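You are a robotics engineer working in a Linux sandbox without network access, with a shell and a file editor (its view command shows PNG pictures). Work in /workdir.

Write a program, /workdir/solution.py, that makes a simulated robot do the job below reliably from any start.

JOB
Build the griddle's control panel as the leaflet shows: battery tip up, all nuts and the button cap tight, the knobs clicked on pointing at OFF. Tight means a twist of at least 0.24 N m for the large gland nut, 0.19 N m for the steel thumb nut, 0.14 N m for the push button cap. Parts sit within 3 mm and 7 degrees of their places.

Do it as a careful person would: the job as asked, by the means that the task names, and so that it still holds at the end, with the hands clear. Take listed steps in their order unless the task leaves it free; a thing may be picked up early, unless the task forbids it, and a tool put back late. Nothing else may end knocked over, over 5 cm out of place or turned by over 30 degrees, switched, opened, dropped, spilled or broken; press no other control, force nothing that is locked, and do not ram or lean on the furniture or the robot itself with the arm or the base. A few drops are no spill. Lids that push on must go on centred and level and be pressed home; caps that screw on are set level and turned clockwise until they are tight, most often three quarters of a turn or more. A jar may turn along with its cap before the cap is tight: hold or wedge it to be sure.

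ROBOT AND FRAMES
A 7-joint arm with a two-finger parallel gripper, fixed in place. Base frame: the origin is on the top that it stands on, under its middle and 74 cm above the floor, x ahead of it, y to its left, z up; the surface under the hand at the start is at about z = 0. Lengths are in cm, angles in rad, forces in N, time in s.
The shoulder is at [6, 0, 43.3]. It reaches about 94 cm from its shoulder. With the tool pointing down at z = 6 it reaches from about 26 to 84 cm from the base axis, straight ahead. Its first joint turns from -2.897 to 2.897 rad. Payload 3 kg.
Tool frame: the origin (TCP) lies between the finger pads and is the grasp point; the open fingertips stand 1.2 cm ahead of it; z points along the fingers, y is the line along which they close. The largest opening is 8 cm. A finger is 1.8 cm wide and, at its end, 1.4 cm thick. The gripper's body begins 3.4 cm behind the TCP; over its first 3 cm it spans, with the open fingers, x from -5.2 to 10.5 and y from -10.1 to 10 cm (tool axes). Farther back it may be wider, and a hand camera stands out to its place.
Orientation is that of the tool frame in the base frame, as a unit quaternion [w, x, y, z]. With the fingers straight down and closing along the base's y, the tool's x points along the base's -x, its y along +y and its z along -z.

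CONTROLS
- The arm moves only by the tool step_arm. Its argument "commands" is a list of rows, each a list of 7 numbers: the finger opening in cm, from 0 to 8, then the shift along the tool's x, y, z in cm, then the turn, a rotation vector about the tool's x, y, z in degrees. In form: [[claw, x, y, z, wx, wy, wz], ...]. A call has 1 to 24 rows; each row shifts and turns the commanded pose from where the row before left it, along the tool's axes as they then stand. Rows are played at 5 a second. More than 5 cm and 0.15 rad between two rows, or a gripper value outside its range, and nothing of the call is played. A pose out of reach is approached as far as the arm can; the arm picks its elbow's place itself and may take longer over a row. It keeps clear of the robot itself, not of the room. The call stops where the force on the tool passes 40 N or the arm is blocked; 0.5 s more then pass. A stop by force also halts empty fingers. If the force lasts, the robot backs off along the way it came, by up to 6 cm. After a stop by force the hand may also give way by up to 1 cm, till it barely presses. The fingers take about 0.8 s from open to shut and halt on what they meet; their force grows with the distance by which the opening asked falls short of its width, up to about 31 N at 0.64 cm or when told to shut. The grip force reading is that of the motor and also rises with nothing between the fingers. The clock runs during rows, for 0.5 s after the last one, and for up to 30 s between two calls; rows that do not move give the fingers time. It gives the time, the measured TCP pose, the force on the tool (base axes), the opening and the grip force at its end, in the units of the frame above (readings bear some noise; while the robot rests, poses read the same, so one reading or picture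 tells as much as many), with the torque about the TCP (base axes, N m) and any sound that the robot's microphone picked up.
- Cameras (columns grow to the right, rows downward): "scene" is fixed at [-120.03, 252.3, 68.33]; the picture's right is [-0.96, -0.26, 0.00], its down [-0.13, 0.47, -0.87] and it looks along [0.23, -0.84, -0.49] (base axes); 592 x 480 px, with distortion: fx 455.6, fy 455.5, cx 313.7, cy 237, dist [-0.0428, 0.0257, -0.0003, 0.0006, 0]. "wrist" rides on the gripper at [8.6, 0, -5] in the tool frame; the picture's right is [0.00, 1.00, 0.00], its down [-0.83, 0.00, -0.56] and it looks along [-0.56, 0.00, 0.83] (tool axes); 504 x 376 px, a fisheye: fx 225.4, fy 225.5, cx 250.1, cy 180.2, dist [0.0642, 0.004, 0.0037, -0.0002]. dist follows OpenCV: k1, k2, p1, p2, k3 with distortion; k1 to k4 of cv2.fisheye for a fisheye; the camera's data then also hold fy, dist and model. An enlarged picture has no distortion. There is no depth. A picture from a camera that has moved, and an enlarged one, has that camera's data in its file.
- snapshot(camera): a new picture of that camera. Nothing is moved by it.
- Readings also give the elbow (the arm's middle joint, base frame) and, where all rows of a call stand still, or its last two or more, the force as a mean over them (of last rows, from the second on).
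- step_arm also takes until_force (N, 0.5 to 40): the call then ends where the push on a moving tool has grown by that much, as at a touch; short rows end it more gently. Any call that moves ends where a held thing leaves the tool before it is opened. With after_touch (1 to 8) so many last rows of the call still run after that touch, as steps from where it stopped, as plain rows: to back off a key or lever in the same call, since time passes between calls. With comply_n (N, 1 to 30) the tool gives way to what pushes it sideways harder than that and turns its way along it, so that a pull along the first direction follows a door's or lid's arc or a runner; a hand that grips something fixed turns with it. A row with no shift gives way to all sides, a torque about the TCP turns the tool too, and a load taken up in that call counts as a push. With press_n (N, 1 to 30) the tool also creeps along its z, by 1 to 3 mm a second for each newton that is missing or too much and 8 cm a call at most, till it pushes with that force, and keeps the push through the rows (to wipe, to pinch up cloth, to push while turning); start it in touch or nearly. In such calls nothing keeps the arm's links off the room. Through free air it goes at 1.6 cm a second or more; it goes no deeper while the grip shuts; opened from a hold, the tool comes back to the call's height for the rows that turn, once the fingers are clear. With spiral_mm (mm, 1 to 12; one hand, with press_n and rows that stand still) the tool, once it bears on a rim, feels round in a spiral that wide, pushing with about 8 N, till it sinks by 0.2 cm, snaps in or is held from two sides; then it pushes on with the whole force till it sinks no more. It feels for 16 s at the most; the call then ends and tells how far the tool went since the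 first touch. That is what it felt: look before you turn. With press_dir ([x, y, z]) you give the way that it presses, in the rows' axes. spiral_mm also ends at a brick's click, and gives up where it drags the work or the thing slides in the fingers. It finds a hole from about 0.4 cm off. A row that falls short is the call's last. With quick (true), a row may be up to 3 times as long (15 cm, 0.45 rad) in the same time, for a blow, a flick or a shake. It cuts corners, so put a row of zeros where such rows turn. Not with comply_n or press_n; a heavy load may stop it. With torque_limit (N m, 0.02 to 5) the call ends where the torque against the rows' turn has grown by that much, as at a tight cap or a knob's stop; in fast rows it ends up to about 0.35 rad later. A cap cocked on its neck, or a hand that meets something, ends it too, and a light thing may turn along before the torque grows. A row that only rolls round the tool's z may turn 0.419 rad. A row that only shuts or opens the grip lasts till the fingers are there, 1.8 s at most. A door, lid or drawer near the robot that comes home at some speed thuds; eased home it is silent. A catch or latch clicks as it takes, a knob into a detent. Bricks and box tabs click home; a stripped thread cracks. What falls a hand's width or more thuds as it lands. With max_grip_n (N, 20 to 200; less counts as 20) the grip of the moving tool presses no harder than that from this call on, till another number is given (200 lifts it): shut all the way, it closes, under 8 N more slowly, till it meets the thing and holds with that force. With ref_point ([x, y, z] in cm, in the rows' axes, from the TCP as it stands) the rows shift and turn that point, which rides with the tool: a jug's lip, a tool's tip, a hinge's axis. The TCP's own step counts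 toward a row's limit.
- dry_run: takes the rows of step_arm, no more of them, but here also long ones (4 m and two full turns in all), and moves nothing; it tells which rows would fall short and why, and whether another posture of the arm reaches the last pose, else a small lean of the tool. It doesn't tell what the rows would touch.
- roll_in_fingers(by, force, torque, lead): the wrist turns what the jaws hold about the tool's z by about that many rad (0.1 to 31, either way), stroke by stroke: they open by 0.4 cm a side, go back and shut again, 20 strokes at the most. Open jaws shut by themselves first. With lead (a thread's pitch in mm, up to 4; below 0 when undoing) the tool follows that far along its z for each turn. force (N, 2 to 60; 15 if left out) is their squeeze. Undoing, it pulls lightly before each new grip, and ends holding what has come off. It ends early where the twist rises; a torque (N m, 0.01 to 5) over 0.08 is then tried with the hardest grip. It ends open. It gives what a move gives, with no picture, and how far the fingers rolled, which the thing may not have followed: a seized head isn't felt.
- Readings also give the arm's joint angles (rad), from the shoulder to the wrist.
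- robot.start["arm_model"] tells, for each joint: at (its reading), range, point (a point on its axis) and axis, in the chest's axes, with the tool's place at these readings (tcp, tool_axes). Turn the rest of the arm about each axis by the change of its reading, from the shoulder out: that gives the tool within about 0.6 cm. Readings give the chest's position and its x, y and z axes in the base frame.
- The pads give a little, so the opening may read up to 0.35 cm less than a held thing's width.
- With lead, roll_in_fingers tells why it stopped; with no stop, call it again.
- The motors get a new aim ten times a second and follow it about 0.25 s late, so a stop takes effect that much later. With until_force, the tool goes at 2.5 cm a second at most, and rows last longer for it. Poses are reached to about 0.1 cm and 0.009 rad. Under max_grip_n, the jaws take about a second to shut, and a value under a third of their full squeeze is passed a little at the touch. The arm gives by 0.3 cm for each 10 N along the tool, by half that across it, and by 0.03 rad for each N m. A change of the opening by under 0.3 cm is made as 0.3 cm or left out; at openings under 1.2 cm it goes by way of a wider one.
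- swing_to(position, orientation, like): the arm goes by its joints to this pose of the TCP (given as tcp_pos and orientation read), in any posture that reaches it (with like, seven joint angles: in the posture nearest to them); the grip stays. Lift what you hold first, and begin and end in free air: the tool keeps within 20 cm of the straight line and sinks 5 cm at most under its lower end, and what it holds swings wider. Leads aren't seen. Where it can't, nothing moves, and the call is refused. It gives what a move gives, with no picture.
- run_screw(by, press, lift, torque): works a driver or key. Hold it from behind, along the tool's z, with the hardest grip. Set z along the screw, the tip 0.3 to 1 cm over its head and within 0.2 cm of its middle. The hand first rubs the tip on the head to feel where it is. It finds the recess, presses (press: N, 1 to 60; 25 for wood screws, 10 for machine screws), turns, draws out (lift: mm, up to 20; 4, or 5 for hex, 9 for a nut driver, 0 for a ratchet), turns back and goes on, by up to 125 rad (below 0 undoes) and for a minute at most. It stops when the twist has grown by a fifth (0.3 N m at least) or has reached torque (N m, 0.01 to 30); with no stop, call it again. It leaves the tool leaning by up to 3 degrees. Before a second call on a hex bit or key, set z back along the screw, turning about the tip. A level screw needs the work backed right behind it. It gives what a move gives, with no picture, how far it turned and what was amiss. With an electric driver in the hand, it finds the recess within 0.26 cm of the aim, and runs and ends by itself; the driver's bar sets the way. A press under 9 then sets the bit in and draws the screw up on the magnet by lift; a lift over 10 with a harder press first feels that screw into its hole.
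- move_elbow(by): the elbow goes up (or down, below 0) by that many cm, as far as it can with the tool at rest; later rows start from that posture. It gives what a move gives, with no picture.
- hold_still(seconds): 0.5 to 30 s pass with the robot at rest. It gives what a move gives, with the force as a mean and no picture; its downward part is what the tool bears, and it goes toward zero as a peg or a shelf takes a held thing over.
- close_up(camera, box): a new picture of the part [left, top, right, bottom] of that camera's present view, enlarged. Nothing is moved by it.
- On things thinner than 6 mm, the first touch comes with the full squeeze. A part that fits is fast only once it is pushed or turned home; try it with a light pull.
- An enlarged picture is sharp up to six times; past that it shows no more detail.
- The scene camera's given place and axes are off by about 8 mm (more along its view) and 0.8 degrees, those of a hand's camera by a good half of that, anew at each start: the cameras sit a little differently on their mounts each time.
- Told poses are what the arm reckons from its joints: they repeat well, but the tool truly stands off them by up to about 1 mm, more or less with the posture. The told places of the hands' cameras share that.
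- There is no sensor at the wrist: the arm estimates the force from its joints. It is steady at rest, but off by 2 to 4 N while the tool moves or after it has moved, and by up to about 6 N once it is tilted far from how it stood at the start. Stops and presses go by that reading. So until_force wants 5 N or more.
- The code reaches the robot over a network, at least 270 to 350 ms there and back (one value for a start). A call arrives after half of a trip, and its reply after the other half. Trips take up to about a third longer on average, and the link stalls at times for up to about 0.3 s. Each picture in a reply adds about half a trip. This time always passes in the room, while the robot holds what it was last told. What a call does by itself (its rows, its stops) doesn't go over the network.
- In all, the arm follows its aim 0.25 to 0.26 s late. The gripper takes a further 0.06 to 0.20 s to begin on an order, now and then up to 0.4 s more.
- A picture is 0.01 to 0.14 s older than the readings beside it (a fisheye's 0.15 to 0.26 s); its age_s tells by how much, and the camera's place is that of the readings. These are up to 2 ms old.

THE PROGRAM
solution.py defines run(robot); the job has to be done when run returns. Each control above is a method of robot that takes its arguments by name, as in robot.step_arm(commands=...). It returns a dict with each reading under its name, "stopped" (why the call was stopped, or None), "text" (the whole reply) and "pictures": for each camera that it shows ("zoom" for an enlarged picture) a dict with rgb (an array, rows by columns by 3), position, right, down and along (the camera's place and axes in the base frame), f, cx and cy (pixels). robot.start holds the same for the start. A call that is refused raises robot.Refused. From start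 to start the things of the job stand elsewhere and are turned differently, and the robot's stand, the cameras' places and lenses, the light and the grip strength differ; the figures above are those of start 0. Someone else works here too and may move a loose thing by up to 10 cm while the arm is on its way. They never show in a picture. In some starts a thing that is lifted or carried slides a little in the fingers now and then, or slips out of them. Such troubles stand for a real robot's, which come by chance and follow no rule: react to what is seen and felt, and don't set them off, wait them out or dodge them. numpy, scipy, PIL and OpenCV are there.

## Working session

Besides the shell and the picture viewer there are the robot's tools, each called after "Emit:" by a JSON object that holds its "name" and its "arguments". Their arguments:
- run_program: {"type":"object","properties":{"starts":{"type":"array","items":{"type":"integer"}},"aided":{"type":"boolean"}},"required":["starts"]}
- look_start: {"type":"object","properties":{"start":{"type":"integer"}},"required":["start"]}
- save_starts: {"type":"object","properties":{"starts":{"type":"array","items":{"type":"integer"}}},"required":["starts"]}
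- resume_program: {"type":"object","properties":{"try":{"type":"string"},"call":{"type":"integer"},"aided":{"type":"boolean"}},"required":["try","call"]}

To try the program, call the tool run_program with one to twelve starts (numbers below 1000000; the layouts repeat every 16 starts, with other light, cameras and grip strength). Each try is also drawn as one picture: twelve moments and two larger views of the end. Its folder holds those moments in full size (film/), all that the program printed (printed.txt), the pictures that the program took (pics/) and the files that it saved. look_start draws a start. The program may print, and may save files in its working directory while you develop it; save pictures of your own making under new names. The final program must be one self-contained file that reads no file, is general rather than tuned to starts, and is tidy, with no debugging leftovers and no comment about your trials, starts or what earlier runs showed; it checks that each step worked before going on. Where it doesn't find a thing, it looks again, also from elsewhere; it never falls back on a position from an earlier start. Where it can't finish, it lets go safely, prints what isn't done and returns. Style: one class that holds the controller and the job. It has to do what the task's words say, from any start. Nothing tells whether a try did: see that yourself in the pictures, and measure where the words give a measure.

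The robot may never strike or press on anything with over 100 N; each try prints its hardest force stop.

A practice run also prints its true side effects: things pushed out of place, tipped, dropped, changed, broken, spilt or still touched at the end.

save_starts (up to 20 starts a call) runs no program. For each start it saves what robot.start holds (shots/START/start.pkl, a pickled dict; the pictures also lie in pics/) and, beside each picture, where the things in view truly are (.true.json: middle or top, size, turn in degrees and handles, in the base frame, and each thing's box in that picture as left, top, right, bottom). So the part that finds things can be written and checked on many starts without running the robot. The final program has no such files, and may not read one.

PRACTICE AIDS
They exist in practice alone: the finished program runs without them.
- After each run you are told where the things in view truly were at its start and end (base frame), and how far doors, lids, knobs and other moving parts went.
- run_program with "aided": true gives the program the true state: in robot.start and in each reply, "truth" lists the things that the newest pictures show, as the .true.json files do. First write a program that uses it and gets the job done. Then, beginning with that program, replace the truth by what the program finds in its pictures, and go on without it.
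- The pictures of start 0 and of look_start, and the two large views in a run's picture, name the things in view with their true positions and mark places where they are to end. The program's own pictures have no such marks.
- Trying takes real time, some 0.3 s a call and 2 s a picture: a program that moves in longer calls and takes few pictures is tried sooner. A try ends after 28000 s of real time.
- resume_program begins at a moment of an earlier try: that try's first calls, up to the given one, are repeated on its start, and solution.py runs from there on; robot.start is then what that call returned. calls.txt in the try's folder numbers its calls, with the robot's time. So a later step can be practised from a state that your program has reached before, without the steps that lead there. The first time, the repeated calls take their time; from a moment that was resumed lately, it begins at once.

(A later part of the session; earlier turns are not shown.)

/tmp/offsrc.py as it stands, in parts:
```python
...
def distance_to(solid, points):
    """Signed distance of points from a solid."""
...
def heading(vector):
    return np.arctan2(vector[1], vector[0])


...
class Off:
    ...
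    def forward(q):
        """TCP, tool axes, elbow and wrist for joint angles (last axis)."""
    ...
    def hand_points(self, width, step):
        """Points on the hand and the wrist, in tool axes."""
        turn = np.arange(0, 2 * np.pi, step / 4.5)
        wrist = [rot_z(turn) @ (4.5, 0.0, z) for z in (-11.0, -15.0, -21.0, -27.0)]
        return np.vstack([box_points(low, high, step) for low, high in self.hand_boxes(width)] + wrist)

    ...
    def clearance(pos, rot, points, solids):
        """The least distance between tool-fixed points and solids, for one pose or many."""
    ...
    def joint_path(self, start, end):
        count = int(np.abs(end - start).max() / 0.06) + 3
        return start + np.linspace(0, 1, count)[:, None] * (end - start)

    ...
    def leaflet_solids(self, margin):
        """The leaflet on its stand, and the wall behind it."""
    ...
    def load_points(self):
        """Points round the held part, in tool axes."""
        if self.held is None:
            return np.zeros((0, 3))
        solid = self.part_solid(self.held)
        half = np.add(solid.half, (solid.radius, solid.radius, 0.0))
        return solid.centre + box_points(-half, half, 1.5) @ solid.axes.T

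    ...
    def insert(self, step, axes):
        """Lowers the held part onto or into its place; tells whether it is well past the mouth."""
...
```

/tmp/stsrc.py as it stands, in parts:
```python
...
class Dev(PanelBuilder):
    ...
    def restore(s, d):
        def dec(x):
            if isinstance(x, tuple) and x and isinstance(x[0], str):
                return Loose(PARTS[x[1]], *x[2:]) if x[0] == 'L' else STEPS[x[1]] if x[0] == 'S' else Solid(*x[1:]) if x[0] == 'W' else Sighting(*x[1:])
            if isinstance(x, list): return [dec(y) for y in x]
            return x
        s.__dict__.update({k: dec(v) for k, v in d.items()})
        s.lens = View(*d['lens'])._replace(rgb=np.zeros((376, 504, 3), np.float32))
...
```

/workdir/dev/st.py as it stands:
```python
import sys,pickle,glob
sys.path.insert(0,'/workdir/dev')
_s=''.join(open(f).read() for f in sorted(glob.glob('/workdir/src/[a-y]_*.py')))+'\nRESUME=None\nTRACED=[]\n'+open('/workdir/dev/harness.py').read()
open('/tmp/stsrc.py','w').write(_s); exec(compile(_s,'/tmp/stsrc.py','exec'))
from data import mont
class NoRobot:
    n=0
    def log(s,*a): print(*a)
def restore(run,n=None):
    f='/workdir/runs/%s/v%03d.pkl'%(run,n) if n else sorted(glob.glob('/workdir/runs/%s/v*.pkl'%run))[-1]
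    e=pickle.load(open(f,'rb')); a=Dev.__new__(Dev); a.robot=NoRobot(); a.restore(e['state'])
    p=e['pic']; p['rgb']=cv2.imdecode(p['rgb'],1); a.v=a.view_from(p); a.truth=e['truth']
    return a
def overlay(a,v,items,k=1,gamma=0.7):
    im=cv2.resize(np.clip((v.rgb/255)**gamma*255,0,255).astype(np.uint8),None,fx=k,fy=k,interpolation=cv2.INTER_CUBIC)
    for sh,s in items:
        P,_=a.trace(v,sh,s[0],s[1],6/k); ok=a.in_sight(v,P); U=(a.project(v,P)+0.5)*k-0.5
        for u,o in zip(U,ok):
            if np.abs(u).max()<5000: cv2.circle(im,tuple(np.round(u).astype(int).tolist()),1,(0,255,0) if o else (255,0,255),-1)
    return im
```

View /workdir/runs/019_start3/film.png

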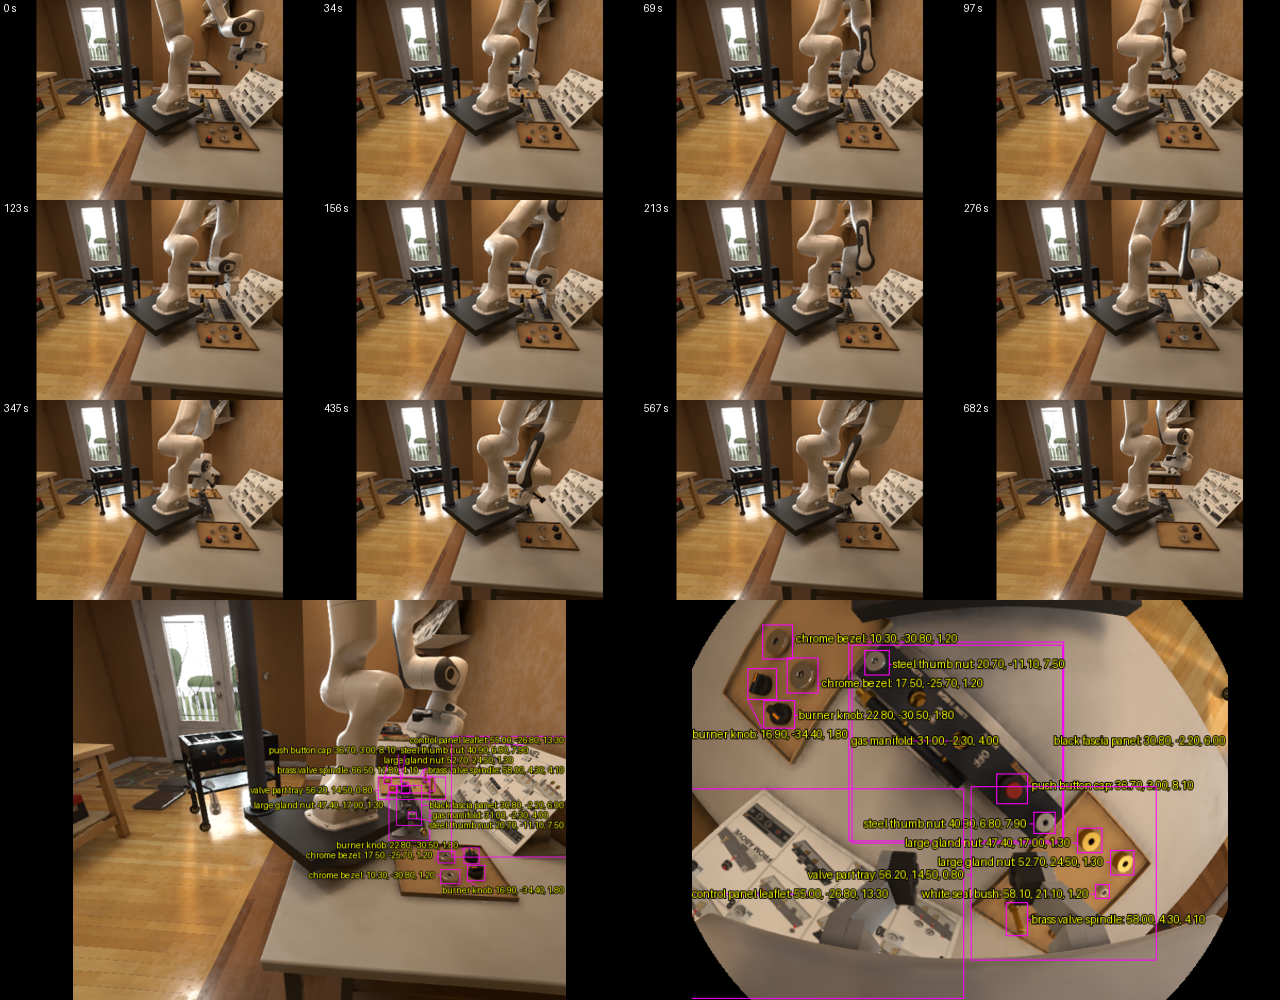

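```bash
cd /workdir; sed -n '/CHECKPOINT 52/,/CHECKPOINT 135/p' runs/019_start3/log.txt | cut -c1-170 | head -190
```

```text
CHECKPOINT 52 done
> find fascia
> check_fascia
  #53 swing 48.0 -15.0 24.1
     hunt FASCIA v54 s0.86 42.65 -13.81 0.00 d 0.49 -0.84 0.00 yaw -139.8 tilt 0.0
     fit FASCIA v54 s0.86 42.65 -13.81 0.00 d 0.00 0.00 0.00 yaw -139.8 tilt 0.0
     fit LEAFLET v55 s0.71 45.61 -19.87 -0.00 d 0.27 -0.03 -0.00 yaw -133.5 tilt 0.0
< check_fascia None cpu 1.2 
< find  cpu 1.2 
> take ('fascia', array([ 42.65, -13.81,   0.  ])) ('fascia', 0.0)
> slide_fascia ('fascia', array([ 42.65, -13.81,   0.  ]))
  #56 swing 42.6 -13.8 11.2
  #58 t127 step until=7.0 14r c8.0 [-0.05 0.01 6.55 -0d] > 42.66 -13.81 4.60 F -1 0 2.2 Tz 0.01 w7.99  
  #59 t132 step until=6.0 24r c8.0 [0.01 -0.02 2.31 0d] > 42.64 -13.80 2.69 F 0 1 1.0 Tz -0.07 w7.99 STOP in row 22: the force on the tool changed by as much as was asked
  #60 t135 step press=8.0 11r c8.0 [3.00 0.02 -0.00 0d] > 40.79 -11.60 2.67 F 2 -1 7.1 Tz -0.05 w7.99  
  #61 t137 step 5r c8.0 [0.11 0.00 -8.53 1d] > 40.63 -11.47 11.08 F -0 1 3.7 Tz -0.17 w7.99  
< slide_fascia None cpu 2.6 
< take False cpu 2.7 
> find fascia
> check_fascia
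  #62 swing 46.4 -13.4 24.1
     hunt FASCIA v63 s0.80 42.17 -13.13 0.00 d 1.45 -1.61 0.00 yaw 39.2 tilt 0.0
     fit FASCIA v63 s0.85 42.17 -13.13 0.00 d -0.00 -0.00 0.00 yaw -140.8 tilt 0.0
     fit LEAFLET v64 s0.77 45.65 -19.82 -0.00 d 0.04 0.06 0.00 yaw -133.5 tilt 0.0
< check_fascia None cpu 1.1 
< find  cpu 1.1 
> take ('fascia', array([ 42.17, -13.13,   0.  ])) ('fascia', 0.0)
> slide_fascia ('fascia', array([ 42.17, -13.13,   0.  ]))
  #65 swing 42.1 -13.1 11.2
  #67 t151 step until=7.0 14r c8.0 [-0.03 -0.00 6.60 -0d] > 42.23 -13.14 4.65 F 1 -0 3.8 Tz 0.02 w7.99  
  #68 t156 step until=6.0 24r c8.0 [0.04 -0.04 2.36 0d] > 42.18 -13.17 2.67 F 0 0 1.5 Tz -0.01 w7.99 STOP in row 23: the force on the tool changed by as much as was asked
  #69 t159 step press=8.0 7r c8.0 [2.00 -0.00 -0.00 0d] > 40.93 -11.60 2.66 F 1 -1 5.9 Tz 0.00 w7.99  
  #70 t160 step 5r c8.0 [0.03 -0.01 -8.54 -0d] > 40.90 -11.53 11.07 F -0 2 1.3 Tz -0.11 w7.99  
< slide_fascia None cpu 3.2 
< take False cpu 3.2 
> find fascia
> check_fascia
  #71 swing 46.7 -13.4 24.0
     hunt FASCIA v72 s0.81 41.80 -12.67 0.00 d 0.89 -1.09 -0.00 yaw 39.5 tilt 0.0
     fit FASCIA v72 s0.86 41.80 -12.67 0.00 d 0.01 -0.00 0.00 yaw -140.5 tilt 0.0
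     fit LEAFLET v73 s0.76 45.60 -19.82 -0.00 d -0.05 -0.01 -0.00 yaw -133.5 tilt 0.0
< check_fascia None cpu 1.0 
< find  cpu 1.0 
> take ('fascia', array([ 41.8 , -12.67,   0.  ])) ('fascia', 0.0)
> slide_fascia ('fascia', array([ 41.8 , -12.67,   0.  ]))
  #74 swing 41.8 -12.6 11.2
  #76 t174 step until=7.0 14r c8.0 [-0.02 -0.04 6.56 0d] > 41.78 -12.66 4.59 F -1 1 2.2 Tz -0.14 w7.99  
  #77 t179 step until=6.0 24r c8.0 [-0.02 0.00 2.39 0d] > 41.79 -12.66 2.68 F -0 3 3.7 Tz -0.09 w7.99 STOP in row 22: the force on the tool changed by as much as was aske
  #78 t181 step press=8.0 5r c8.0 [1.50 0.00 0.00 0d] > 40.93 -11.60 2.67 F 1 -2 9.8 Tz 0.01 w7.99  
  #79 t183 step 5r c8.0 [0.12 -0.00 -8.53 0d] > 40.81 -11.44 10.99 F -2 2 3.5 Tz -0.07 w7.99  
< slide_fascia None cpu 3.1 
< take False cpu 3.2 
> find fascia
> check_fascia
  #80 swing 46.6 -13.4 24.1
     hunt FASCIA v81 s0.86 41.69 -12.38 0.00 d 0.84 -0.87 -0.00 yaw -140.6 tilt 0.0
     fit FASCIA v81 s0.86 41.69 -12.38 0.00 d -0.00 -0.00 0.00 yaw -140.6 tilt 0.0
     fit LEAFLET v82 s0.77 45.63 -19.82 -0.00 d 0.04 0.00 0.00 yaw -133.5 tilt 0.0
< check_fascia None cpu 1.1 
< find  cpu 1.1 
> take ('fascia', array([ 41.69, -12.38,   0.  ])) ('fascia', 0.0)
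  #83 swing 39.4 -14.3 11.2
     locate FASCIA v85 s0.87 41.66 -12.39 -0.00 d -0.03 -0.00 -0.00 yaw -140.5 tilt 0.0
  #86 t195 step until=7.0 16r c6.6 [0.01 0.03 7.50 -0d] > 39.37 -14.24 3.72 F 1 -0 3.0 Tz -0.11 w6.59  
  #87 t197 step until=7.0 6r c6.6 [0.05 -0.03 1.77 -0d] > 39.28 -14.33 1.86 F 2 0 2.5 Tz -0.08 w6.59  
  #88 t199 step 1r c0.0 [0.00 0.00 0.00 0d] > 39.27 -14.32 1.87 F -0 0 2.3 Tz -0.03 w5.59  
  #89 t201 step 5r c0.0 [-0.07 -0.03 -9.78 -0d] > 39.37 -14.28 11.71 F 0 1 0.8 Tz -0.08 w5.59  
< take True cpu 0.4 ('held', array([-3.07, -0.02,  1.87]), array([ 0., -0., -1.]))
> go_over ('fascia', 0.0)
   REFUSED swing_to  it found no way there; nothing moved
  #90 swing 43.5 -8.1 13.9
   REFUSED swing_to  it found no way there; nothing moved
  #91 swing 39.7 -6.3 17.5
  #92 swing 33.1 -9.5 15.2
< go_over  cpu 0.2 ('held', array([-3.07, -0.02,  1.87]), array([ 0., -0., -1.]))
> look_at_held
     locate FASCIA v94 s0.44 35.38 -7.60 13.26 d -0.05 -0.12 -0.02 yaw -138.8 tilt 0.4
     fit FASCIA v94 s0.51 35.38 -7.60 13.28 d 0.00 0.01 0.02 yaw -138.7 tilt 0.6
< look_at_held True cpu 0.8 ('held', array([-2.97, -0.07,  1.86]), array([ 0.01, -0.  , -1.  ]))
> look_at_place ('fascia', 0.0)
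     locate station v96 s0.35 41.12 7.06 0.00 d 0.15 0.33 0.00 yaw -0.0 tilt 0.0
     locate station v97 s0.16 26.31 -6.55 -0.00 d 0.87 0.40 0.00 yaw -0.0 tilt 0.0
< look_at_place False cpu 0.4 ('held', array([-2.97, -0.07,  1.86]), array([ 0.01, -0.  , -1.  ]))
CHECKPOINT 97 over
> insert ('fascia', 0.0) 
  #98 t213 step 2r c0.0 [-0.17 7.05 -0.04 -0d] > 28.59 -4.09 15.19 F 0 2 0.9 Tz -0.06 w5.59  
  #99 t214 step 2r c0.0 [-0.06 0.00 4.79 0d] > 28.66 -4.03 10.41 F -0 -1 0.8 Tz 0.02 w5.59  
  #100 t215 step 1r c0.0 [0.09 0.01 0.02 0d] > 28.57 -4.12 10.41 F 1 2 0.8 Tz -0.07 w5.59  
  #101 t219 step until=7.0 17r c0.0 [-0.03 0.02 4.12 0d] > 28.55 -4.17 7.18 F 0 -0 1.0 Tz 0.03 w5.59 STOP in row 16: the force on the tool changed by as much as was asked
< insert True cpu 0.0 ('held', array([-2.97, -0.07,  1.86]), array([ 0.01, -0.  , -1.  ]))
CHECKPOINT 102 down
> let_go
  #103 t220 step 1r c6.6 [0.00 0.00 0.00 0d] > 28.54 -4.17 7.18 F 0 1 1.5 Tz -0.05 w6.59  
  #104 t222 step 2r c6.6 [0.03 -0.02 -3.80 0d] > 28.58 -4.13 10.95 F 0 0 2.4 Tz -0.11 w6.59  
< let_go None cpu 0.0 
> look_at_fitted ('fascia', 0.0)
     locate FASCIA v105 s0.77 30.84 -2.21 5.27 d -0.00 -0.02 0.07 yaw -138.7 tilt 0.4
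< look_at_fitted  cpu 0.2 
CHECKPOINT 105 done
> find thumb nut
  #106 swing 16.0 -33.1 28.0
     locate TRAY v107 s0.82 13.71 -28.19 -0.00 d -0.51 -0.85 -0.00 yaw -134.9 tilt 0.0
     spot CAP v107 s0.86 3.10 -26.40 0.40 d 0.00 0.00 0.00 yaw -0.0 tilt 0.0
     spot BEZEL v107 s0.98 17.59 -25.84 0.40 d 0.00 0.00 0.00 yaw -0.0 tilt 0.0
     spot BEZEL v107 s0.88 10.34 -30.94 0.40 d 0.00 0.00 0.00 yaw -0.0 tilt 0.0
     spot BEZEL v107 s0.57 23.03 -31.10 0.40 d 0.00 0.00 0.00 yaw -0.0 tilt 0.0
     spot BEZEL v107 s0.56 16.70 -34.81 0.40 d 0.00 0.00 0.00 yaw 0.0 tilt 0.0
     spot THUMB_NUT v107 s0.95 10.56 -23.64 0.40 d 0.00 0.00 0.00 yaw 0.0 tilt 0.0
     spot THUMB_NUT v107 s0.93 14.89 -16.77 0.40 d 0.00 0.00 0.00 yaw 0.0 tilt 0.0
     spot KNOB v107 s0.81 3.25 -26.51 0.40 d 0.00 0.00 0.00 yaw 0.0 tilt 0.0
     spot KNOB v107 s0.79 17.00 -34.63 0.40 d 0.00 0.00 0.00 yaw 0.0 tilt 0.0
     spot KNOB v107 s0.78 22.96 -30.78 0.40 d 0.00 0.00 0.00 yaw 0.0 tilt 0.0
   stock: gland nut [47.5 17.   0.4]; gland nut [52.9 24.5  0.4]; seal bush [57.4 12.3  0.4]; seal bush [58.3 21.1  0.4]; valve spindle [58.1  4.2  0.4]; valve spindle [6
< find  cpu 3.1 
> take ('thumb nut', array([ 14.89, -16.77,   0.4 ])) ('thumb nut', -13.5)
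  #108 swing 14.2 -19.3 11.2
     locate THUMB_NUT v110 s0.76 14.81 -16.71 0.40 d -0.08 0.07 0.00 yaw -0.0 tilt 0.0
  #111 t242 step until=7.0 15r c3.3 [0.03 -0.11 7.03 0d] > 14.66 -16.93 4.56 F 0 0 4.2 Tz -0.12 w3.37  
  #112 t244 step until=7.0 6r c3.3 [-0.51 0.09 1.54 -0d] > 14.76 -16.95 2.94 F 0 0 2.1 Tz -0.08 w3.37  
  #113 t245 step 1r c0.0 [0.00 0.00 0.00 0d] > 14.76 -16.94 2.94 F 0 0 2.2 Tz -0.11 w0.00  
  #114 t246 step 1r c3.3 [0.00 0.00 0.00 0d] > 14.76 -16.94 2.94 F 0 0 2.1 Tz -0.08 w3.29  
  #115 t248 step 5r c3.3 [0.60 -0.02 -8.57 -0d] > 14.14 -19.24 11.23 F 0 0 1.4 Tz -0.10 w3.29  
< take False cpu 1.5 
> find thumb nut
  #116 swing 15.4 -34.0 28.1
     locate TRAY v117 s0.82 13.70 -28.20 -0.00 d -0.01 -0.01 -0.00 yaw -134.9 tilt 0.0
     spot THUMB_NUT v117 s0.94 10.54 -23.64 0.40 d 0.00 0.00 0.00 yaw 0.0 tilt 0.0
     spot THUMB_NUT v117 s0.89 10.36 -17.54 0.40 d 0.00 0.00 0.00 yaw -0.0 tilt 0.0
   stock: gland nut [47.5 17.   0.4]; gland nut [52.9 24.5  0.4]; seal bush [57.4 12.3  0.4]; seal bush [58.3 21.1  0.4]; valve spindle [58.1  4.2  0.4]; valve spindle [6
< find  cpu 1.4 
> take ('thumb nut', array([ 10.36, -17.54,   0.4 ])) ('thumb nut', -13.5)
  #118 swing 10.3 -20.1 11.2
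     locate THUMB_NUT v120 s0.66 10.26 -17.50 0.40 d -0.09 0.05 0.00 yaw 0.0 tilt 0.0
  #121 t266 step until=7.0 15r c3.3 [-0.02 0.05 7.00 -0d] > 10.35 -17.76 4.61 F 0 -0 2.8 Tz 0.02 w3.29  
  #122 t268 step until=7.0 6r c3.3 [0.52 0.09 1.59 0d] > 10.27 -17.64 2.85 F -0 -1 2.3 Tz -0.08 w3.29  
  #123 t270 step 1r c0.0 [0.00 0.00 0.00 0d] > 10.27 -17.64 2.87 F -0 -1 2.5 Tz -0.08 w2.18  
  #124 t271 step 5r c0.0 [-0.82 0.01 -9.42 -0d] > 10.23 -20.13 11.95 F 0 -1 1.0 Tz -0.04 w2.18  
< take True cpu 1.6 ('held', array([0.71, 0.  , 2.37]), array([-0.34,  0.  , -0.94]))
> go_over ('thumb nut', -13.5)
  #125 swing 32.5 -24.0 15.7
   REFUSED swing_to  it found no way there; nothing moved
  #126 swing 40.8 -20.9 16.1
  #127 swing 44.7 -13.7 16.4
  #128 swing 41.1 6.9 14.1
< go_over  cpu 1.6 ('held', array([0.71, 0.  , 2.37]), array([-0.34,  0.  , -0.94]))
> look_at_held
     locate THUMB_NUT v130 s0.62 40.96 6.78 11.68 d 0.04 -0.07 0.07 yaw 101.4 tilt 1.0
< look_at_held True cpu 1.2 ('held', array([0.71, 0.08, 2.29]), array([-0.35,  0.01, -0.94]))
> look_at_place ('thumb nut', -13.5)
     locate station v131 s0.72 40.93 6.75 0.00 d -0.04 0.01 0.00 yaw 0.0 tilt 0.0
< look_at_place True cpu 0.1 ('held', array([0.71, 0.08, 2.29]), array([-0.35,  0.01, -0.94]))
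CHECKPOINT 131 over
> insert ('thumb nut', -13.5) 
  #132 t285 step 1r c0.0 [1.08 0.00 3.00 0d] > 41.15 6.79 10.98 F -1 1 5.9 Tz 0.19 w2.18  
  #133 t286 step 1r c0.0 [-0.05 -0.11 0.11 -0d] > 40.98 6.88 10.83 F -0 0 4.6 Tz 0.16 w2.18  
  #134 t288 step until=7.0 11r c0.0 [0.93 -0.02 2.47 0d] > 41.01 6.88 10.46 F -2 -2 4.8 Tz 0.08 w2.18 STOP in row 4: the force on the tool changed by as much as was asked
< insert False cpu 0.0 ('held', array([0.71, 0.08, 2.29]), array([-0.35,  0.01, -0.94]))
CHECKPOINT 135 down
```

```bash
cd /workdir; cat runs/019_start3/printed.txt | cut -c1-220; sed -n '/CHECKPOINT 191/,/CHECKPOINT 377/p' runs/019_start3/log.txt | grep -E 'torqu|STROKE|5d\]' | cut -c1-150 | sed -n '1,12p;40,100p'
```

```text
battery True foot [ 0.03 -0.04  4.55] [-0.2  1.7  3.6] False
fascia True foot [-0.02 -0.1   5.3 ] [ 0.2 -0.1  1. ] True
thumb nut False foot [-0.04  0.01  8.07] [-2.3 -1.6  4.8] True
   more [-0.08, 0.01, 0.04, 0.02, -0.04, -0.01, 0.01, 0.04, -0.05, -0.01, -0.03, 0.02] [2.26, 2.26, 2.26, 2.26, 2.26, 2.26] {None}
thumb nut True foot [ 0.05 -0.06  7.43] [-0.1  1.5  4.2] True
   more [0.05, 0.1, 0.06, 0.15, 0.18, 0.13, 0.15, 0.16, 0.18, 0.13, 0.2, 0.16] [2.26, 2.26, 2.26, 2.26, 2.26, 2.26] {None}
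button cap True foot [ 0.03 -0.05  7.33] [-0.1 -1.2  3.9] True
   more [0.39, 0.76, 0.55, 0.45, 0.38, 0.31, 0.17, 0.14, 0.48, 0.69, 0.54, 0.39] [3.0, 3.07, 3.11, 3.07, 3.03, 3.11] {None}
calls 379 time 681 cpu 69
  #192 t384 step torqu=0.3 5r c0.0 [0.04 -0.13 0.10 40d] > 20.63 -11.11 9.63 F -6 -5 3.8 Tz 0.08 w2.18  
  #200 t396 step torqu=0.25 5r c0.0 [0.00 0.00 0.04 85d] > 20.65 -11.21 8.96 F -5 -2 3.4 Tz -0.02 w2.22  
   STROKE 1.49 of 1.48, total 2.19
  #202 t399 step 4r c3.3 [0.00 0.00 0.00 -85d] > 20.73 -11.15 8.92 F -2 1 2.9 Tz -0.08 w3.33  
  #205 t404 step torqu=0.25 5r c0.0 [0.00 0.00 0.04 85d] > 20.63 -11.15 8.90 F -6 -2 3.3 Tz 0.04 w2.29  
   STROKE 1.49 of 1.48, total 3.68
  #207 t407 step 4r c3.3 [0.00 0.00 0.00 -85d] > 20.68 -11.14 8.88 F -1 0 1.9 Tz -0.10 w3.29  
  #210 t412 step torqu=0.25 5r c0.0 [0.00 0.00 0.04 85d] > 20.66 -11.18 8.94 F -3 -0 4.8 Tz 0.02 w2.29  
   STROKE 1.48 of 1.48, total 5.17
  #212 t415 step 4r c3.3 [0.00 0.00 0.00 -85d] > 20.76 -11.19 8.90 F -2 -1 2.5 Tz -0.01 w3.37  
  #215 t420 step torqu=0.25 5r c0.0 [0.00 0.00 0.04 85d] > 20.64 -11.15 8.87 F -6 -2 2.4 Tz 0.04 w2.22  
   STROKE 1.48 of 1.48, total 6.65
   STROKE 1.49 of 1.48, total 21.52
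  #267 t498 step 4r c3.3 [0.00 0.00 0.00 -85d] > 20.72 -11.10 8.56 F -2 1 1.6 Tz -0.09 w3.29  
  #270 t502 step torqu=0.25 5r c0.0 [0.00 0.00 0.04 85d] > 20.68 -11.19 8.44 F -5 -3 2.9 Tz -0.03 w2.29  
   STROKE 1.49 of 1.48, total 23.01
  #272 t505 step 4r c3.3 [0.00 0.00 0.00 -85d] > 20.74 -11.20 8.46 F -0 -0 2.0 Tz -0.09 w3.29  
  #275 t510 step torqu=0.25 5r c0.0 [0.00 0.00 0.04 85d] > 20.69 -11.25 8.42 F -1 -5 3.5 Tz 0.14 w2.22  
   STROKE 1.48 of 1.48, total 24.49
  #277 t513 step 4r c3.3 [0.00 0.00 0.00 -85d] > 20.74 -11.08 8.43 F -0 -0 2.0 Tz 0.00 w3.33  
  #280 t518 step torqu=0.25 5r c0.0 [0.00 0.00 0.04 85d] > 20.69 -11.22 8.38 F 2 -1 4.2 Tz 0.01 w2.29  
   STROKE 1.49 of 1.48, total 25.98
  #282 t520 step 4r c3.3 [0.00 0.00 0.00 -85d] > 20.67 -11.16 8.40 F 0 0 2.8 Tz 0.07 w3.29  
  #285 t525 step torqu=0.25 5r c0.0 [0.00 0.00 0.04 85d] > 20.69 -11.27 8.37 F -5 -3 3.2 Tz 0.00 w2.29  
   STROKE 1.49 of 1.48, total 27.48
  #290 t532 step torqu=0.25 5r c0.0 [0.00 0.00 0.04 85d] > 20.72 -11.30 8.38 F -4 -5 2.8 Tz 0.09 w2.22  
   STROKE 1.48 of 1.48, total 28.96
  #292 t536 step 4r c3.3 [0.00 0.00 0.00 -85d] > 20.72 -11.09 8.36 F -1 -1 3.8 Tz 0.10 w3.33  
  #295 t540 step torqu=0.25 5r c0.0 [0.00 0.00 0.04 85d] > 20.70 -11.30 8.32 F -0 -4 4.0 Tz -0.06 w2.29  
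   STROKE 1.48 of 1.48, total 30.44
  #297 t543 step 4r c3.3 [0.00 0.00 0.00 -85d] > 20.76 -11.12 8.32 F -1 2 2.7 Tz 0.02 w3.29  
  #300 t548 step torqu=0.25 5r c0.0 [0.00 0.00 0.04 85d] > 20.70 -11.20 8.28 F -1 -1 3.8 Tz -0.04 w2.29  
   STROKE 1.49 of 1.48, total 31.93
  #302 t551 step 4r c3.3 [0.00 0.00 0.00 -85d] > 20.72 -11.18 8.27 F 0 -1 4.5 Tz -0.03 w3.29  
  #305 t555 step torqu=0.25 5r c0.0 [0.00 0.00 0.04 85d] > 20.71 -11.19 8.21 F -6 -3 3.8 Tz 0.22 w2.26  
   STROKE 1.48 of 1.48, total 33.41
  #306 t556 step 1r c0.0 [0.00 0.00 0.00 5d] > 20.71 -11.19 8.21 F -5 -2 4.0 Tz 0.05 w2.26  
  #307 t557 step 1r c0.0 [0.00 0.00 0.00 5d] > 20.71 -11.19 8.21 F -2 0 4.3 Tz 0.10 w2.26  
  #308 t558 step 1r c0.0 [0.00 0.00 0.00 5d] > 20.72 -11.19 8.21 F -0 -0 4.8 Tz 0.06 w2.26  
  #309 t559 step 1r c0.0 [0.00 0.00 0.00 5d] > 20.70 -11.18 8.20 F -1 0 2.3 Tz 0.15 w2.26  
  #310 t560 step 1r c0.0 [0.00 0.00 0.00 5d] > 20.70 -11.18 8.20 F -2 0 1.9 Tz 0.18 w2.26  {'out of reach, approached as far as the arm can': "row 1 (
  #311 t561 step 1r c0.0 [0.00 0.00 0.00 5d] > 20.70 -11.18 8.20 F -3 0 2.0 Tz 0.13 w2.26  {'out of reach, approached as far as the arm can': "row 1 (
  #312 t562 step 1r c0.0 [0.00 0.00 0.00 5d] > 20.70 -11.18 8.20 F -2 0 2.0 Tz 0.15 w2.26  {'out of reach, approached as far as the arm can': "row 1 (
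  #313 t563 step 1r c0.0 [0.00 0.00 0.00 5d] > 20.70 -11.18 8.20 F -2 0 1.9 Tz 0.16 w2.26  {'out of reach, approached as far as the arm can': "row 1 (
  #314 t564 step 1r c0.0 [0.00 0.00 0.00 5d] > 20.70 -11.18 8.20 F -2 0 1.9 Tz 0.18 w2.26  {'out of reach, approached as far as the arm can': "row 1 (
  #315 t565 step 1r c0.0 [0.00 0.00 0.00 5d] > 20.70 -11.18 8.20 F -3 0 1.9 Tz 0.13 w2.26  {'out of reach, approached as far as the arm can': "row 1 (
  #316 t566 step 1r c0.0 [0.00 0.00 0.00 5d] > 20.70 -11.18 8.20 F -2 0 3.5 Tz 0.20 w2.26  {'out of reach, approached as far as the arm can': "row 1 (
  #317 t567 step 1r c0.0 [0.00 0.00 0.00 5d] > 20.70 -11.18 8.20 F -2 0 2.0 Tz 0.16 w2.26  {'out of reach, approached as far as the arm can': "row 1 (
  #342 t616 step torqu=0.3 6r c0.0 [-0.01 -0.11 0.10 48d] > 36.70 3.00 9.10 F -4 -3 3.0 Tz 0.13 w3.11  
  #352 t640 step torqu=0.25 16r c0.0 [0.00 0.00 0.11 275d] > 36.80 3.01 8.97 F 1 1 3.9 Tz 0.09 w3.03  
   STROKE 4.81 of 4.80, total 5.65
  #354 t644 step 12r c4.2 [0.00 0.00 0.00 -275d] > 36.69 2.96 8.98 F 1 1 3.6 Tz 0.00 w4.14  
  #357 t652 step torqu=0.25 16r c0.0 [0.00 0.00 0.11 275d] > 36.75 3.01 8.78 F 4 -1 3.2 Tz 0.06 w3.11  
   STROKE 4.80 of 4.80, total 10.44
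  #359 t656 step 12r c4.2 [0.00 0.00 0.00 -275d] > 36.65 2.97 8.82 F -0 -0 3.0 Tz 0.05 w4.18  
  #362 t662 step torqu=0.25 16r c0.0 [0.00 0.00 0.11 275d] > 36.75 3.09 8.78 F 1 0 2.9 Tz 0.14 w3.03 STOP in row 13: the torque grew by the amount ask
   STROKE 3.36 of 4.80, total 13.81
  #363 t664 step 1r c0.0 [0.00 0.00 0.00 5d] > 36.75 3.09 8.77 F -1 -1 3.1 Tz 0.39 w3.00  
  #364 t665 step 1r c0.0 [0.00 0.00 0.00 5d] > 36.76 3.09 8.77 F -1 -0 2.8 Tz 0.76 w3.00  
  #365 t666 step 1r c0.0 [0.00 0.00 0.00 5d] > 36.78 3.10 8.77 F 0 1 4.3 Tz 0.55 w3.07  
  #366 t667 step 1r c0.0 [0.00 0.00 0.00 5d] > 36.76 3.06 8.77 F -1 1 3.9 Tz 0.45 w3.11  
  #367 t668 step 1r c0.0 [0.00 0.00 0.00 5d] > 36.75 3.04 8.78 F 0 -1 4.3 Tz 0.38 w3.11  
  #368 t669 step 1r c0.0 [0.00 0.00 0.00 5d] > 36.75 3.04 8.77 F 1 0 3.5 Tz 0.31 w3.11  
  #369 t670 step 1r c0.0 [0.00 0.00 0.00 5d] > 36.76 3.04 8.77 F -0 1 4.4 Tz 0.17 w3.07  
  #370 t671 step 1r c0.0 [0.00 0.00 0.00 5d] > 36.78 3.05 8.77 F 0 -0 2.1 Tz 0.14 w3.03  
  #371 t672 step 1r c0.0 [0.00 0.00 0.00 5d] > 36.78 3.05 8.77 F -1 -1 1.3 Tz 0.48 w3.03  
  #372 t673 step 1r c0.0 [0.00 0.00 0.00 5d] > 36.82 3.05 8.77 F -1 -1 4.5 Tz 0.69 w3.03  
  #373 t674 step 1r c0.0 [0.00 0.00 0.00 5d] > 36.84 3.04 8.78 F 2 -1 3.0 Tz 0.54 w3.11  
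  #374 t675 step 1r c0.0 [0.00 0.00 0.00 5d] > 36.85 3.04 8.78 F 3 0 3.0 Tz 0.39 w3.11  
```

```bash
cd /workdir; cat runs/019_start9/printed.txt | cut -c1-220; sed -n '/CHECKPOINT 113/,/CHECKPOINT 171/p' runs/019_start9/log.txt | cut -c1-150 | head -75; grep -l "roll_in" runs/*/solution.py
```

```text
battery True foot [0.02 0.03 4.6 ] [-0.4  1.6  0.1] False
fascia True foot [0.04 0.   5.24] [ 0.2  1.5 -2. ] True
thumb nut True foot [-0.01 -0.04  7.39] [-0.7  1.   0.5] True
   more [-0.02, 0.05, 0.02, 0.23, 0.04, -0.04, -0.09, -0.04, 0.12, -0.02, 0.06, 0.02] [2.27, 2.27, 2.27, 2.27, 2.27, 2.27] {None}
thumb nut False foot [ 0.04 -0.    7.73] [-0.7  0.8  0.1] True
   more [-0.02, -0.03, -0.04, -0.04, -0.11, -0.01, -0.03, 0.04, 0.01, -0.04, -0.03, 0.01] [0.0, 0.0, 0.0, 0.0, 0.0, 0.0] {None}
button cap True foot [0.   0.03 7.22] [-0.6  1.8  1.5] True
   more [0.23, 0.27, 0.28, 0.59, 0.66, 0.52, 0.32, 0.3, 0.11, 0.07, 0.84, 0.59] [3.01, 3.01, 3.04, 3.1, 3.04, 3.01] {None}
calls 272 time 505 cpu 62
CHECKPOINT 113 down
> screw ('thumb nut', -13.5)
  #114 t234 step torqu=0.3 16r c0.0 [-0.13 -0.22 0.14 128d] > 47.78 15.73 9.52 F -4 1 1.0 Tz 0.02 w2.20  
> let_go
  #115 t236 step 1r c3.3 [0.00 0.00 0.00 0d] > 47.78 15.73 9.52 F 1 2 -0.2 Tz 0.01 w3.29  
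  #116 t237 step 1r c3.3 [-0.00 -0.01 -1.46 0d] > 47.90 15.64 10.97 F 2 1 -1.3 Tz 0.03 w3.29  
< let_go None cpu 0.0 
> go_to_turn ('thumb nut', -13.5) 
  #117 swing 47.8 15.8 11.9
  #118 short row 13 (row 13: joint 7 at its end (1 is at the shoulder); short by 2.5 cm and 0.995 rad; another posture of the arm reaches the last pos
  #119 swing 47.8 15.8 11.8
  #120 short row 13 (row 13: joint 7 at its end (1 is at the shoulder); short by 1.2 cm and 0.506 rad; another posture of the arm reaches the last pos
  #121 swing 47.8 15.8 11.9
< go_to_turn 4.799655442984406 cpu 1.1 
> look_at_fitted ('thumb nut', -13.5)
     locate station v123 s0.80 47.85 15.84 0.01 d 0.10 0.09 0.01 yaw -0.0 tilt 0.0
< look_at_fitted  cpu 0.2 
  #124 t251 step until=7.0 6r c3.3 [0.08 -0.03 2.98 -0d] > 47.85 15.80 8.91 F -1 2 -1.0 Tz -0.13 w3.29  
  #125 t252 step 1r c0.0 [0.00 0.00 0.00 0d] > 47.84 15.81 8.92 F -1 3 -1.0 Tz -0.06 w2.23  
  #126 t257 step torqu=0.25 16r c0.0 [0.00 0.00 0.11 275d] > 47.77 15.83 8.82 F -1 0 1.5 Tz 0.07 w2.21  
   STROKE 4.80 of 4.80, total 7.04
  #127 t258 step 1r c3.3 [0.00 0.00 0.00 0d] > 47.76 15.84 8.73 F 1 1 -0.8 Tz 0.06 w3.31  
  #128 t261 step 12r c3.3 [0.00 0.00 0.00 -275d] > 47.78 15.84 8.76 F -0 2 -0.5 Tz -0.06 w3.31  
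  #129 t262 step 1r c3.3 [0.06 0.04 -0.06 0d] > 47.90 15.77 8.80 F 1 1 0.1 Tz 0.01 w3.31  
  #130 t264 step 1r c0.0 [0.00 0.00 0.00 0d] > 47.88 15.82 8.81 F -0 4 -0.1 Tz 0.01 w2.29  
  #131 t268 step torqu=0.25 16r c0.0 [0.00 0.00 0.11 275d] > 47.76 15.85 8.71 F -4 3 3.2 Tz -0.02 w2.29  
   STROKE 4.80 of 4.80, total 11.84
  #132 t269 step 1r c3.3 [0.00 0.00 0.00 0d] > 47.76 15.85 8.71 F -1 2 0.0 Tz -0.08 w3.38  
  #133 t273 step 12r c3.3 [0.00 0.00 0.00 -275d] > 47.90 15.78 8.67 F 1 1 0.5 Tz -0.04 w3.38  
  #134 t274 step 1r c3.3 [-0.01 -0.08 -0.03 0d] > 47.82 15.86 8.64 F 1 -0 0.6 Tz -0.05 w3.38  
  #135 t275 step 1r c0.0 [0.00 0.00 0.00 0d] > 47.85 15.86 8.66 F 0 1 0.9 Tz -0.10 w2.29  
  #136 t280 step torqu=0.25 16r c0.0 [0.00 0.00 0.11 275d] > 47.70 15.92 8.59 F -0 2 3.6 Tz -0.02 w2.29  
   STROKE 4.80 of 4.80, total 16.65
  #137 t282 step 1r c3.3 [0.00 0.00 0.00 0d] > 47.78 15.85 8.44 F 0 2 0.6 Tz -0.14 w3.38  
  #138 t285 step 12r c3.3 [0.00 0.00 0.00 -275d] > 47.85 15.91 8.49 F -0 2 0.5 Tz -0.02 w3.38  
  #139 t286 step 1r c3.3 [-0.03 0.06 -0.10 0d] > 47.81 15.79 8.63 F 0 3 -0.7 Tz 0.04 w3.38  
  #140 t288 step 1r c0.0 [0.00 0.00 0.00 0d] > 47.79 15.82 8.63 F -0 4 -0.3 Tz 0.11 w2.21  
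  #141 t292 step torqu=0.25 16r c0.0 [0.00 0.00 0.11 275d] > 47.77 15.84 8.52 F -2 3 3.8 Tz -0.12 w2.21  
   STROKE 4.81 of 4.80, total 21.46
  #142 t293 step 1r c3.3 [0.00 0.00 0.00 0d] > 47.77 15.83 8.52 F 1 2 0.5 Tz -0.08 w3.31  
  #143 t296 step 12r c3.3 [0.00 0.00 0.00 -275d] > 47.91 15.80 8.46 F -0 2 0.0 Tz 0.05 w3.31  
  #144 t298 step 1r c3.3 [-0.03 -0.06 -0.01 0d] > 47.74 15.82 8.45 F -0 2 -0.1 Tz 0.03 w3.31  
  #145 t299 step 1r c0.0 [0.00 0.00 0.00 0d] > 47.75 15.82 8.46 F -0 2 0.2 Tz 0.03 w2.29  
  #146 t303 step torqu=0.25 16r c0.0 [0.00 0.00 0.11 275d] > 47.79 15.79 8.39 F -0 -0 2.6 Tz 0.03 w2.29  
   STROKE 4.81 of 4.80, total 26.26
  #147 t304 step 1r c3.3 [0.00 0.00 0.00 0d] > 47.77 15.77 8.28 F 0 0 -0.3 Tz -0.01 w3.29  
  #148 t307 step 12r c3.3 [0.00 0.00 0.00 -275d] > 47.79 15.88 8.30 F 1 3 0.4 Tz -0.21 w3.29  
  #149 t308 step 1r c3.3 [0.04 0.07 -0.06 0d] > 47.85 15.80 8.41 F 0 2 0.4 Tz -0.10 w3.29  
  #150 t310 step 1r c0.0 [0.00 0.00 0.00 0d] > 47.82 15.85 8.41 F -0 3 0.9 Tz -0.07 w2.27  
  #151 t315 step torqu=0.25 16r c0.0 [0.00 0.00 0.11 275d] > 47.82 15.77 8.30 F -2 3 3.3 Tz -0.03 w2.21  
   STROKE 4.80 of 4.80, total 31.07
  #152 t316 step 1r c3.3 [0.00 0.00 0.00 0d] > 47.81 15.76 8.20 F -1 3 0.6 Tz -0.12 w3.31  
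  #153 t320 step 12r c3.3 [0.00 0.00 0.00 -275d] > 47.86 15.81 8.19 F -2 1 -0.7 Tz 0.02 w3.31  
  #154 t321 step 1r c3.3 [0.01 -0.03 -0.06 0d] > 47.80 15.82 8.23 F -1 1 -0.6 Tz 0.14 w3.31  
  #155 t322 step 1r c0.0 [0.00 0.00 0.00 0d] > 47.82 15.83 8.33 F -1 1 -0.8 Tz 0.05 w2.29  
  #156 t326 step torqu=0.25 16r c0.0 [0.00 0.00 0.11 275d] > 47.76 15.85 8.24 F -3 3 2.8 Tz -0.03 w2.29  
   STROKE 4.81 of 4.80, total 35.88
< screw True cpu 1.7 
  #157 t327 step 1r c0.0 [0.00 0.00 0.00 5d] > 47.76 15.85 8.24 F -2 2 3.9 Tz -0.02 w2.27  
  #158 t328 step 1r c0.0 [0.00 0.00 0.00 5d] > 47.77 15.85 8.24 F -2 2 3.9 Tz 0.05 w2.27  
  #159 t329 step 1r c0.0 [0.00 0.00 0.00 5d] > 47.77 15.86 8.24 F -2 3 3.7 Tz 0.02 w2.27  
  #160 t330 step 1r c0.0 [0.00 0.00 0.00 5d] > 47.77 15.85 8.24 F -4 2 2.4 Tz 0.23 w2.27  
  #161 t331 step 1r c0.0 [0.00 0.00 0.00 5d] > 47.79 15.86 8.24 F -3 2 2.1 Tz 0.04 w2.27  
  #162 t332 step 1r c0.0 [0.00 0.00 0.00 5d] > 47.79 15.85 8.24 F -5 3 2.7 Tz -0.04 w2.27  
  #163 t333 step 1r c0.0 [0.00 0.00 0.00 5d] > 47.79 15.85 8.24 F -4 3 2.8 Tz -0.09 w2.27  
  #164 t334 step 1r c0.0 [0.00 0.00 0.00 5d] > 47.80 15.85 8.23 F -4 2 3.5 Tz -0.04 w2.27  
  #165 t335 step 1r c0.0 [0.00 0.00 0.00 5d] > 47.80 15.85 8.23 F -4 2 3.1 Tz 0.12 w2.27  
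  #166 t336 step 1r c0.0 [0.00 0.00 0.00 5d] > 47.80 15.85 8.23 F -3 0 3.3 Tz -0.02 w2.27  
  #167 t337 step 1r c0.0 [0.00 0.00 0.00 5d] > 47.81 15.85 8.23 F -1 2 3.5 Tz 0.06 w2.27  
  #168 t338 step 1r c0.0 [0.00 0.00 0.00 5d] > 47.81 15.84 8.23 F -2 2 3.3 Tz 0.02 w2.27  
  #169 t339 step 1r c3.3 [0.00 0.00 0.00 0d] > 47.80 15.87 8.11 F 0 2 -0.3 Tz 0.03 w3.37  
  #170 t340 step 2r c3.3 [0.01 -0.01 -2.85 0d] > 47.82 15.80 10.88 F 0 1 -0.3 Tz -0.04 w3.37  
> look_at_fitted ('thumb nut', -13.5)
     locate station v171 s0.82 47.83 15.86 0.24 d 0.08 0.11 0.24 yaw -0.0 tilt 0.0
< look_at_fitted  cpu 0.2 
runs/014_start1/solution.py
runs/015_start1/solution.py
```

```bash
cd /workdir; grep -h "roll_in" runs/014_start1/solution.py runs/015_start1/solution.py | cut -c1-200; grep -h -i "roll" runs/014_start1/log.txt runs/015_start1/log.txt runs/014_start1/printed.txt runs/015_start1/printed.txt 2>/dev/null | cut -c1-420 | head -20; grep -i roll runs/01[45]_start1/calls.txt | head
```

```text
                o = a.note(a.robot.roll_in_fingers(by=6.3, torque=0.32, lead=1.5, force=25)); print(o['text'][-900:], foot())
                o = a.note(a.robot.roll_in_fingers(by=6.3, torque=0.32, lead=1.9, force=25)); print({a: b for a, b in o.items() if a not in KNOWN}, o['stopped'], a.pos)
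  #161 t311 roll by=6.3 torqu=0.32 lead=1.5 force=25 > 23.96 25.59 6.64 F 1 -0 -0.2 Tz -0.01 w5.06  {'fingers rolled': '6.301', 'strokes': '3'}
  #162 t340 roll by=6.3 torqu=0.32 lead=1.5 force=25 > 23.95 25.54 6.58 F 0 -1 1.1 Tz 0.01 w5.04  {'fingers rolled': '6.301', 'strokes': '3'}
  #163 t369 roll by=6.3 torqu=0.32 lead=1.5 force=25 > 23.94 25.55 6.40 F 1 0 0.3 Tz -0.07 w4.99  {'fingers rolled': '6.301', 'strokes': '3'}
  #266 t546 roll by=6.3 torqu=0.32 lead=1.9 force=25 > 23.97 25.53 6.20 F -0 -1 0.1 Tz 0.03 w5.09 STOP t at the wrist rose to the torque asked for {'fingers rolled': '0.367', 'strokes': '2'}
fingers rolled: 6.301
fingers rolled: 6.301
fingers rolled: 6.301
{'mean force': [-0.38, -1.09, 0.13], 'fingers rolled': 0.367, 'strokes': 2} the twist at the wrist rose to the torque asked for [23.97 25.53  6.2 ]
runs/014_start1/calls.txt:161 310.9 s roll_in_fingers
runs/014_start1/calls.txt:162 340.3 s roll_in_fingers
runs/014_start1/calls.txt:163 369.2 s roll_in_fingers
runs/015_start1/calls.txt:161 309.9 s roll_in_fingers
runs/015_start1/calls.txt:162 339.0 s roll_in_fingers
runs/015_start1/calls.txt:163 367.9 s roll_in_fingers
runs/015_start1/calls.txt:266 545.9 s roll_in_fingers
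```

```bash
cd /workdir; cat > t.py <<'E'
import sys; sys.path.insert(0,'dev')
from plan import *
run='019_start3'
for n in (82,85,94,107):
    a=restore(run,n); print(n,a.joints.round(2),a.pos)
a=restore(run,85); q0=a.joints.copy(); b=restore(run,94); q1=b.joints
a.held=b.held; a.width=5.59
pos,rot,el,wr=a.forward(a.joint_path(q0,q1))
ls=a.leaflet_solids(0.0)
print(a.leaflet.pos, np.degrees(heading(a.leaflet.rot[:,0])))
for p,r,w,e in list(zip(pos,rot,wr,el))[::4]:
    print(p.round(1), np.degrees(heading(r[:,0])).round(), np.degrees(np.arccos(-r[2,2])).round(), a.clearance(p,r,a.load_points(),ls).round(1), a.clearance(p,r,a.hand_points(5.6,1.0),ls).round(1), min(distance_to(s,w) for s in ls).round(1))
E
python t.py; sed -n 80,95p runs/019_start3/calls.txt; grep -h LEAFLET runs/019_start3/log.txt
```

```text
82 [-0.39  0.18  0.07  2.35 -0.02  1.02  0.02] [ 46.58 -13.38  24.06]
85 [-0.41  0.35 -0.    2.78 -0.04  0.01 -1.06] [ 39.35 -14.3   11.15]
94 [ 0.08  0.38 -0.59  2.57 -2.45 -0.32  1.28] [33.1  -9.49 15.15]
107 [-1.2  -0.12 -0.08  2.6  -0.01  1.06  0.01] [ 15.99 -33.11  28.02]
[ 45.63 -19.82  -0.  ] -133.5366379298918
[ 39.4 -14.3  11.1] -141.0 0.0 3.0 3.0 30.1
[ 41.2 -13.7  11.7] -141.0 3.0 3.0 3.0 29.5
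[ 42.6 -12.7  12.2] -140.0 6.0 3.0 3.0 28.9
[ 43.5 -11.5  12.7] -140.0 8.0 3.0 3.0 28.3
[ 43.8 -10.1  13.1] -139.0 9.0 3.0 3.0 27.8
[43.5 -8.8 13.5] -139.0 10.0 3.0 3.0 27.2
[42.6 -7.8 13.7] -139.0 10.0 3.0 3.0 26.7
[41.1 -7.1 13.9] -138.0 9.0 3.0 3.0 26.3
[39.2 -6.9 14.2] -138.0 8.0 3.0 3.0 25.8
[36.9 -7.4 14.4] -138.0 5.0 3.0 3.0 25.1
[34.4 -8.6 14.9] -139.0 2.0 3.0 3.0 24.3
80 185.5 s swing_to
81 185.8 s close_up
82 187.2 s snapshot
83 190.1 s swing_to
84 190.4 s dry_run
85 190.7 s close_up
86 195.1 s step_arm
87 197.1 s step_arm
88 198.9 s step_arm
89 200.8 s step_arm
90 203.9 s swing_to
91 206.1 s swing_to
92 208.0 s swing_to
93 208.2 s dry_run
94 208.6 s close_up
95 209.0 s close_up
     hunt LEAFLET v3 s0.59 44.52 -19.46 -0.00 d -0.52 -1.29 0.00 yaw -131.9 tilt 0.0
     fit LEAFLET v3 s0.84 45.34 -19.84 -0.00 d 0.82 -0.38 -0.00 yaw -132.6 tilt 0.0
     fit LEAFLET v55 s0.71 45.61 -19.87 -0.00 d 0.27 -0.03 -0.00 yaw -133.5 tilt 0.0
     fit LEAFLET v64 s0.77 45.65 -19.82 -0.00 d 0.04 0.06 0.00 yaw -133.5 tilt 0.0
     fit LEAFLET v73 s0.76 45.60 -19.82 -0.00 d -0.05 -0.01 -0.00 yaw -133.5 tilt 0.0
     fit LEAFLET v82 s0.77 45.63 -19.82 -0.00 d 0.04 0.00 0.00 yaw -133.5 tilt 0.0
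```

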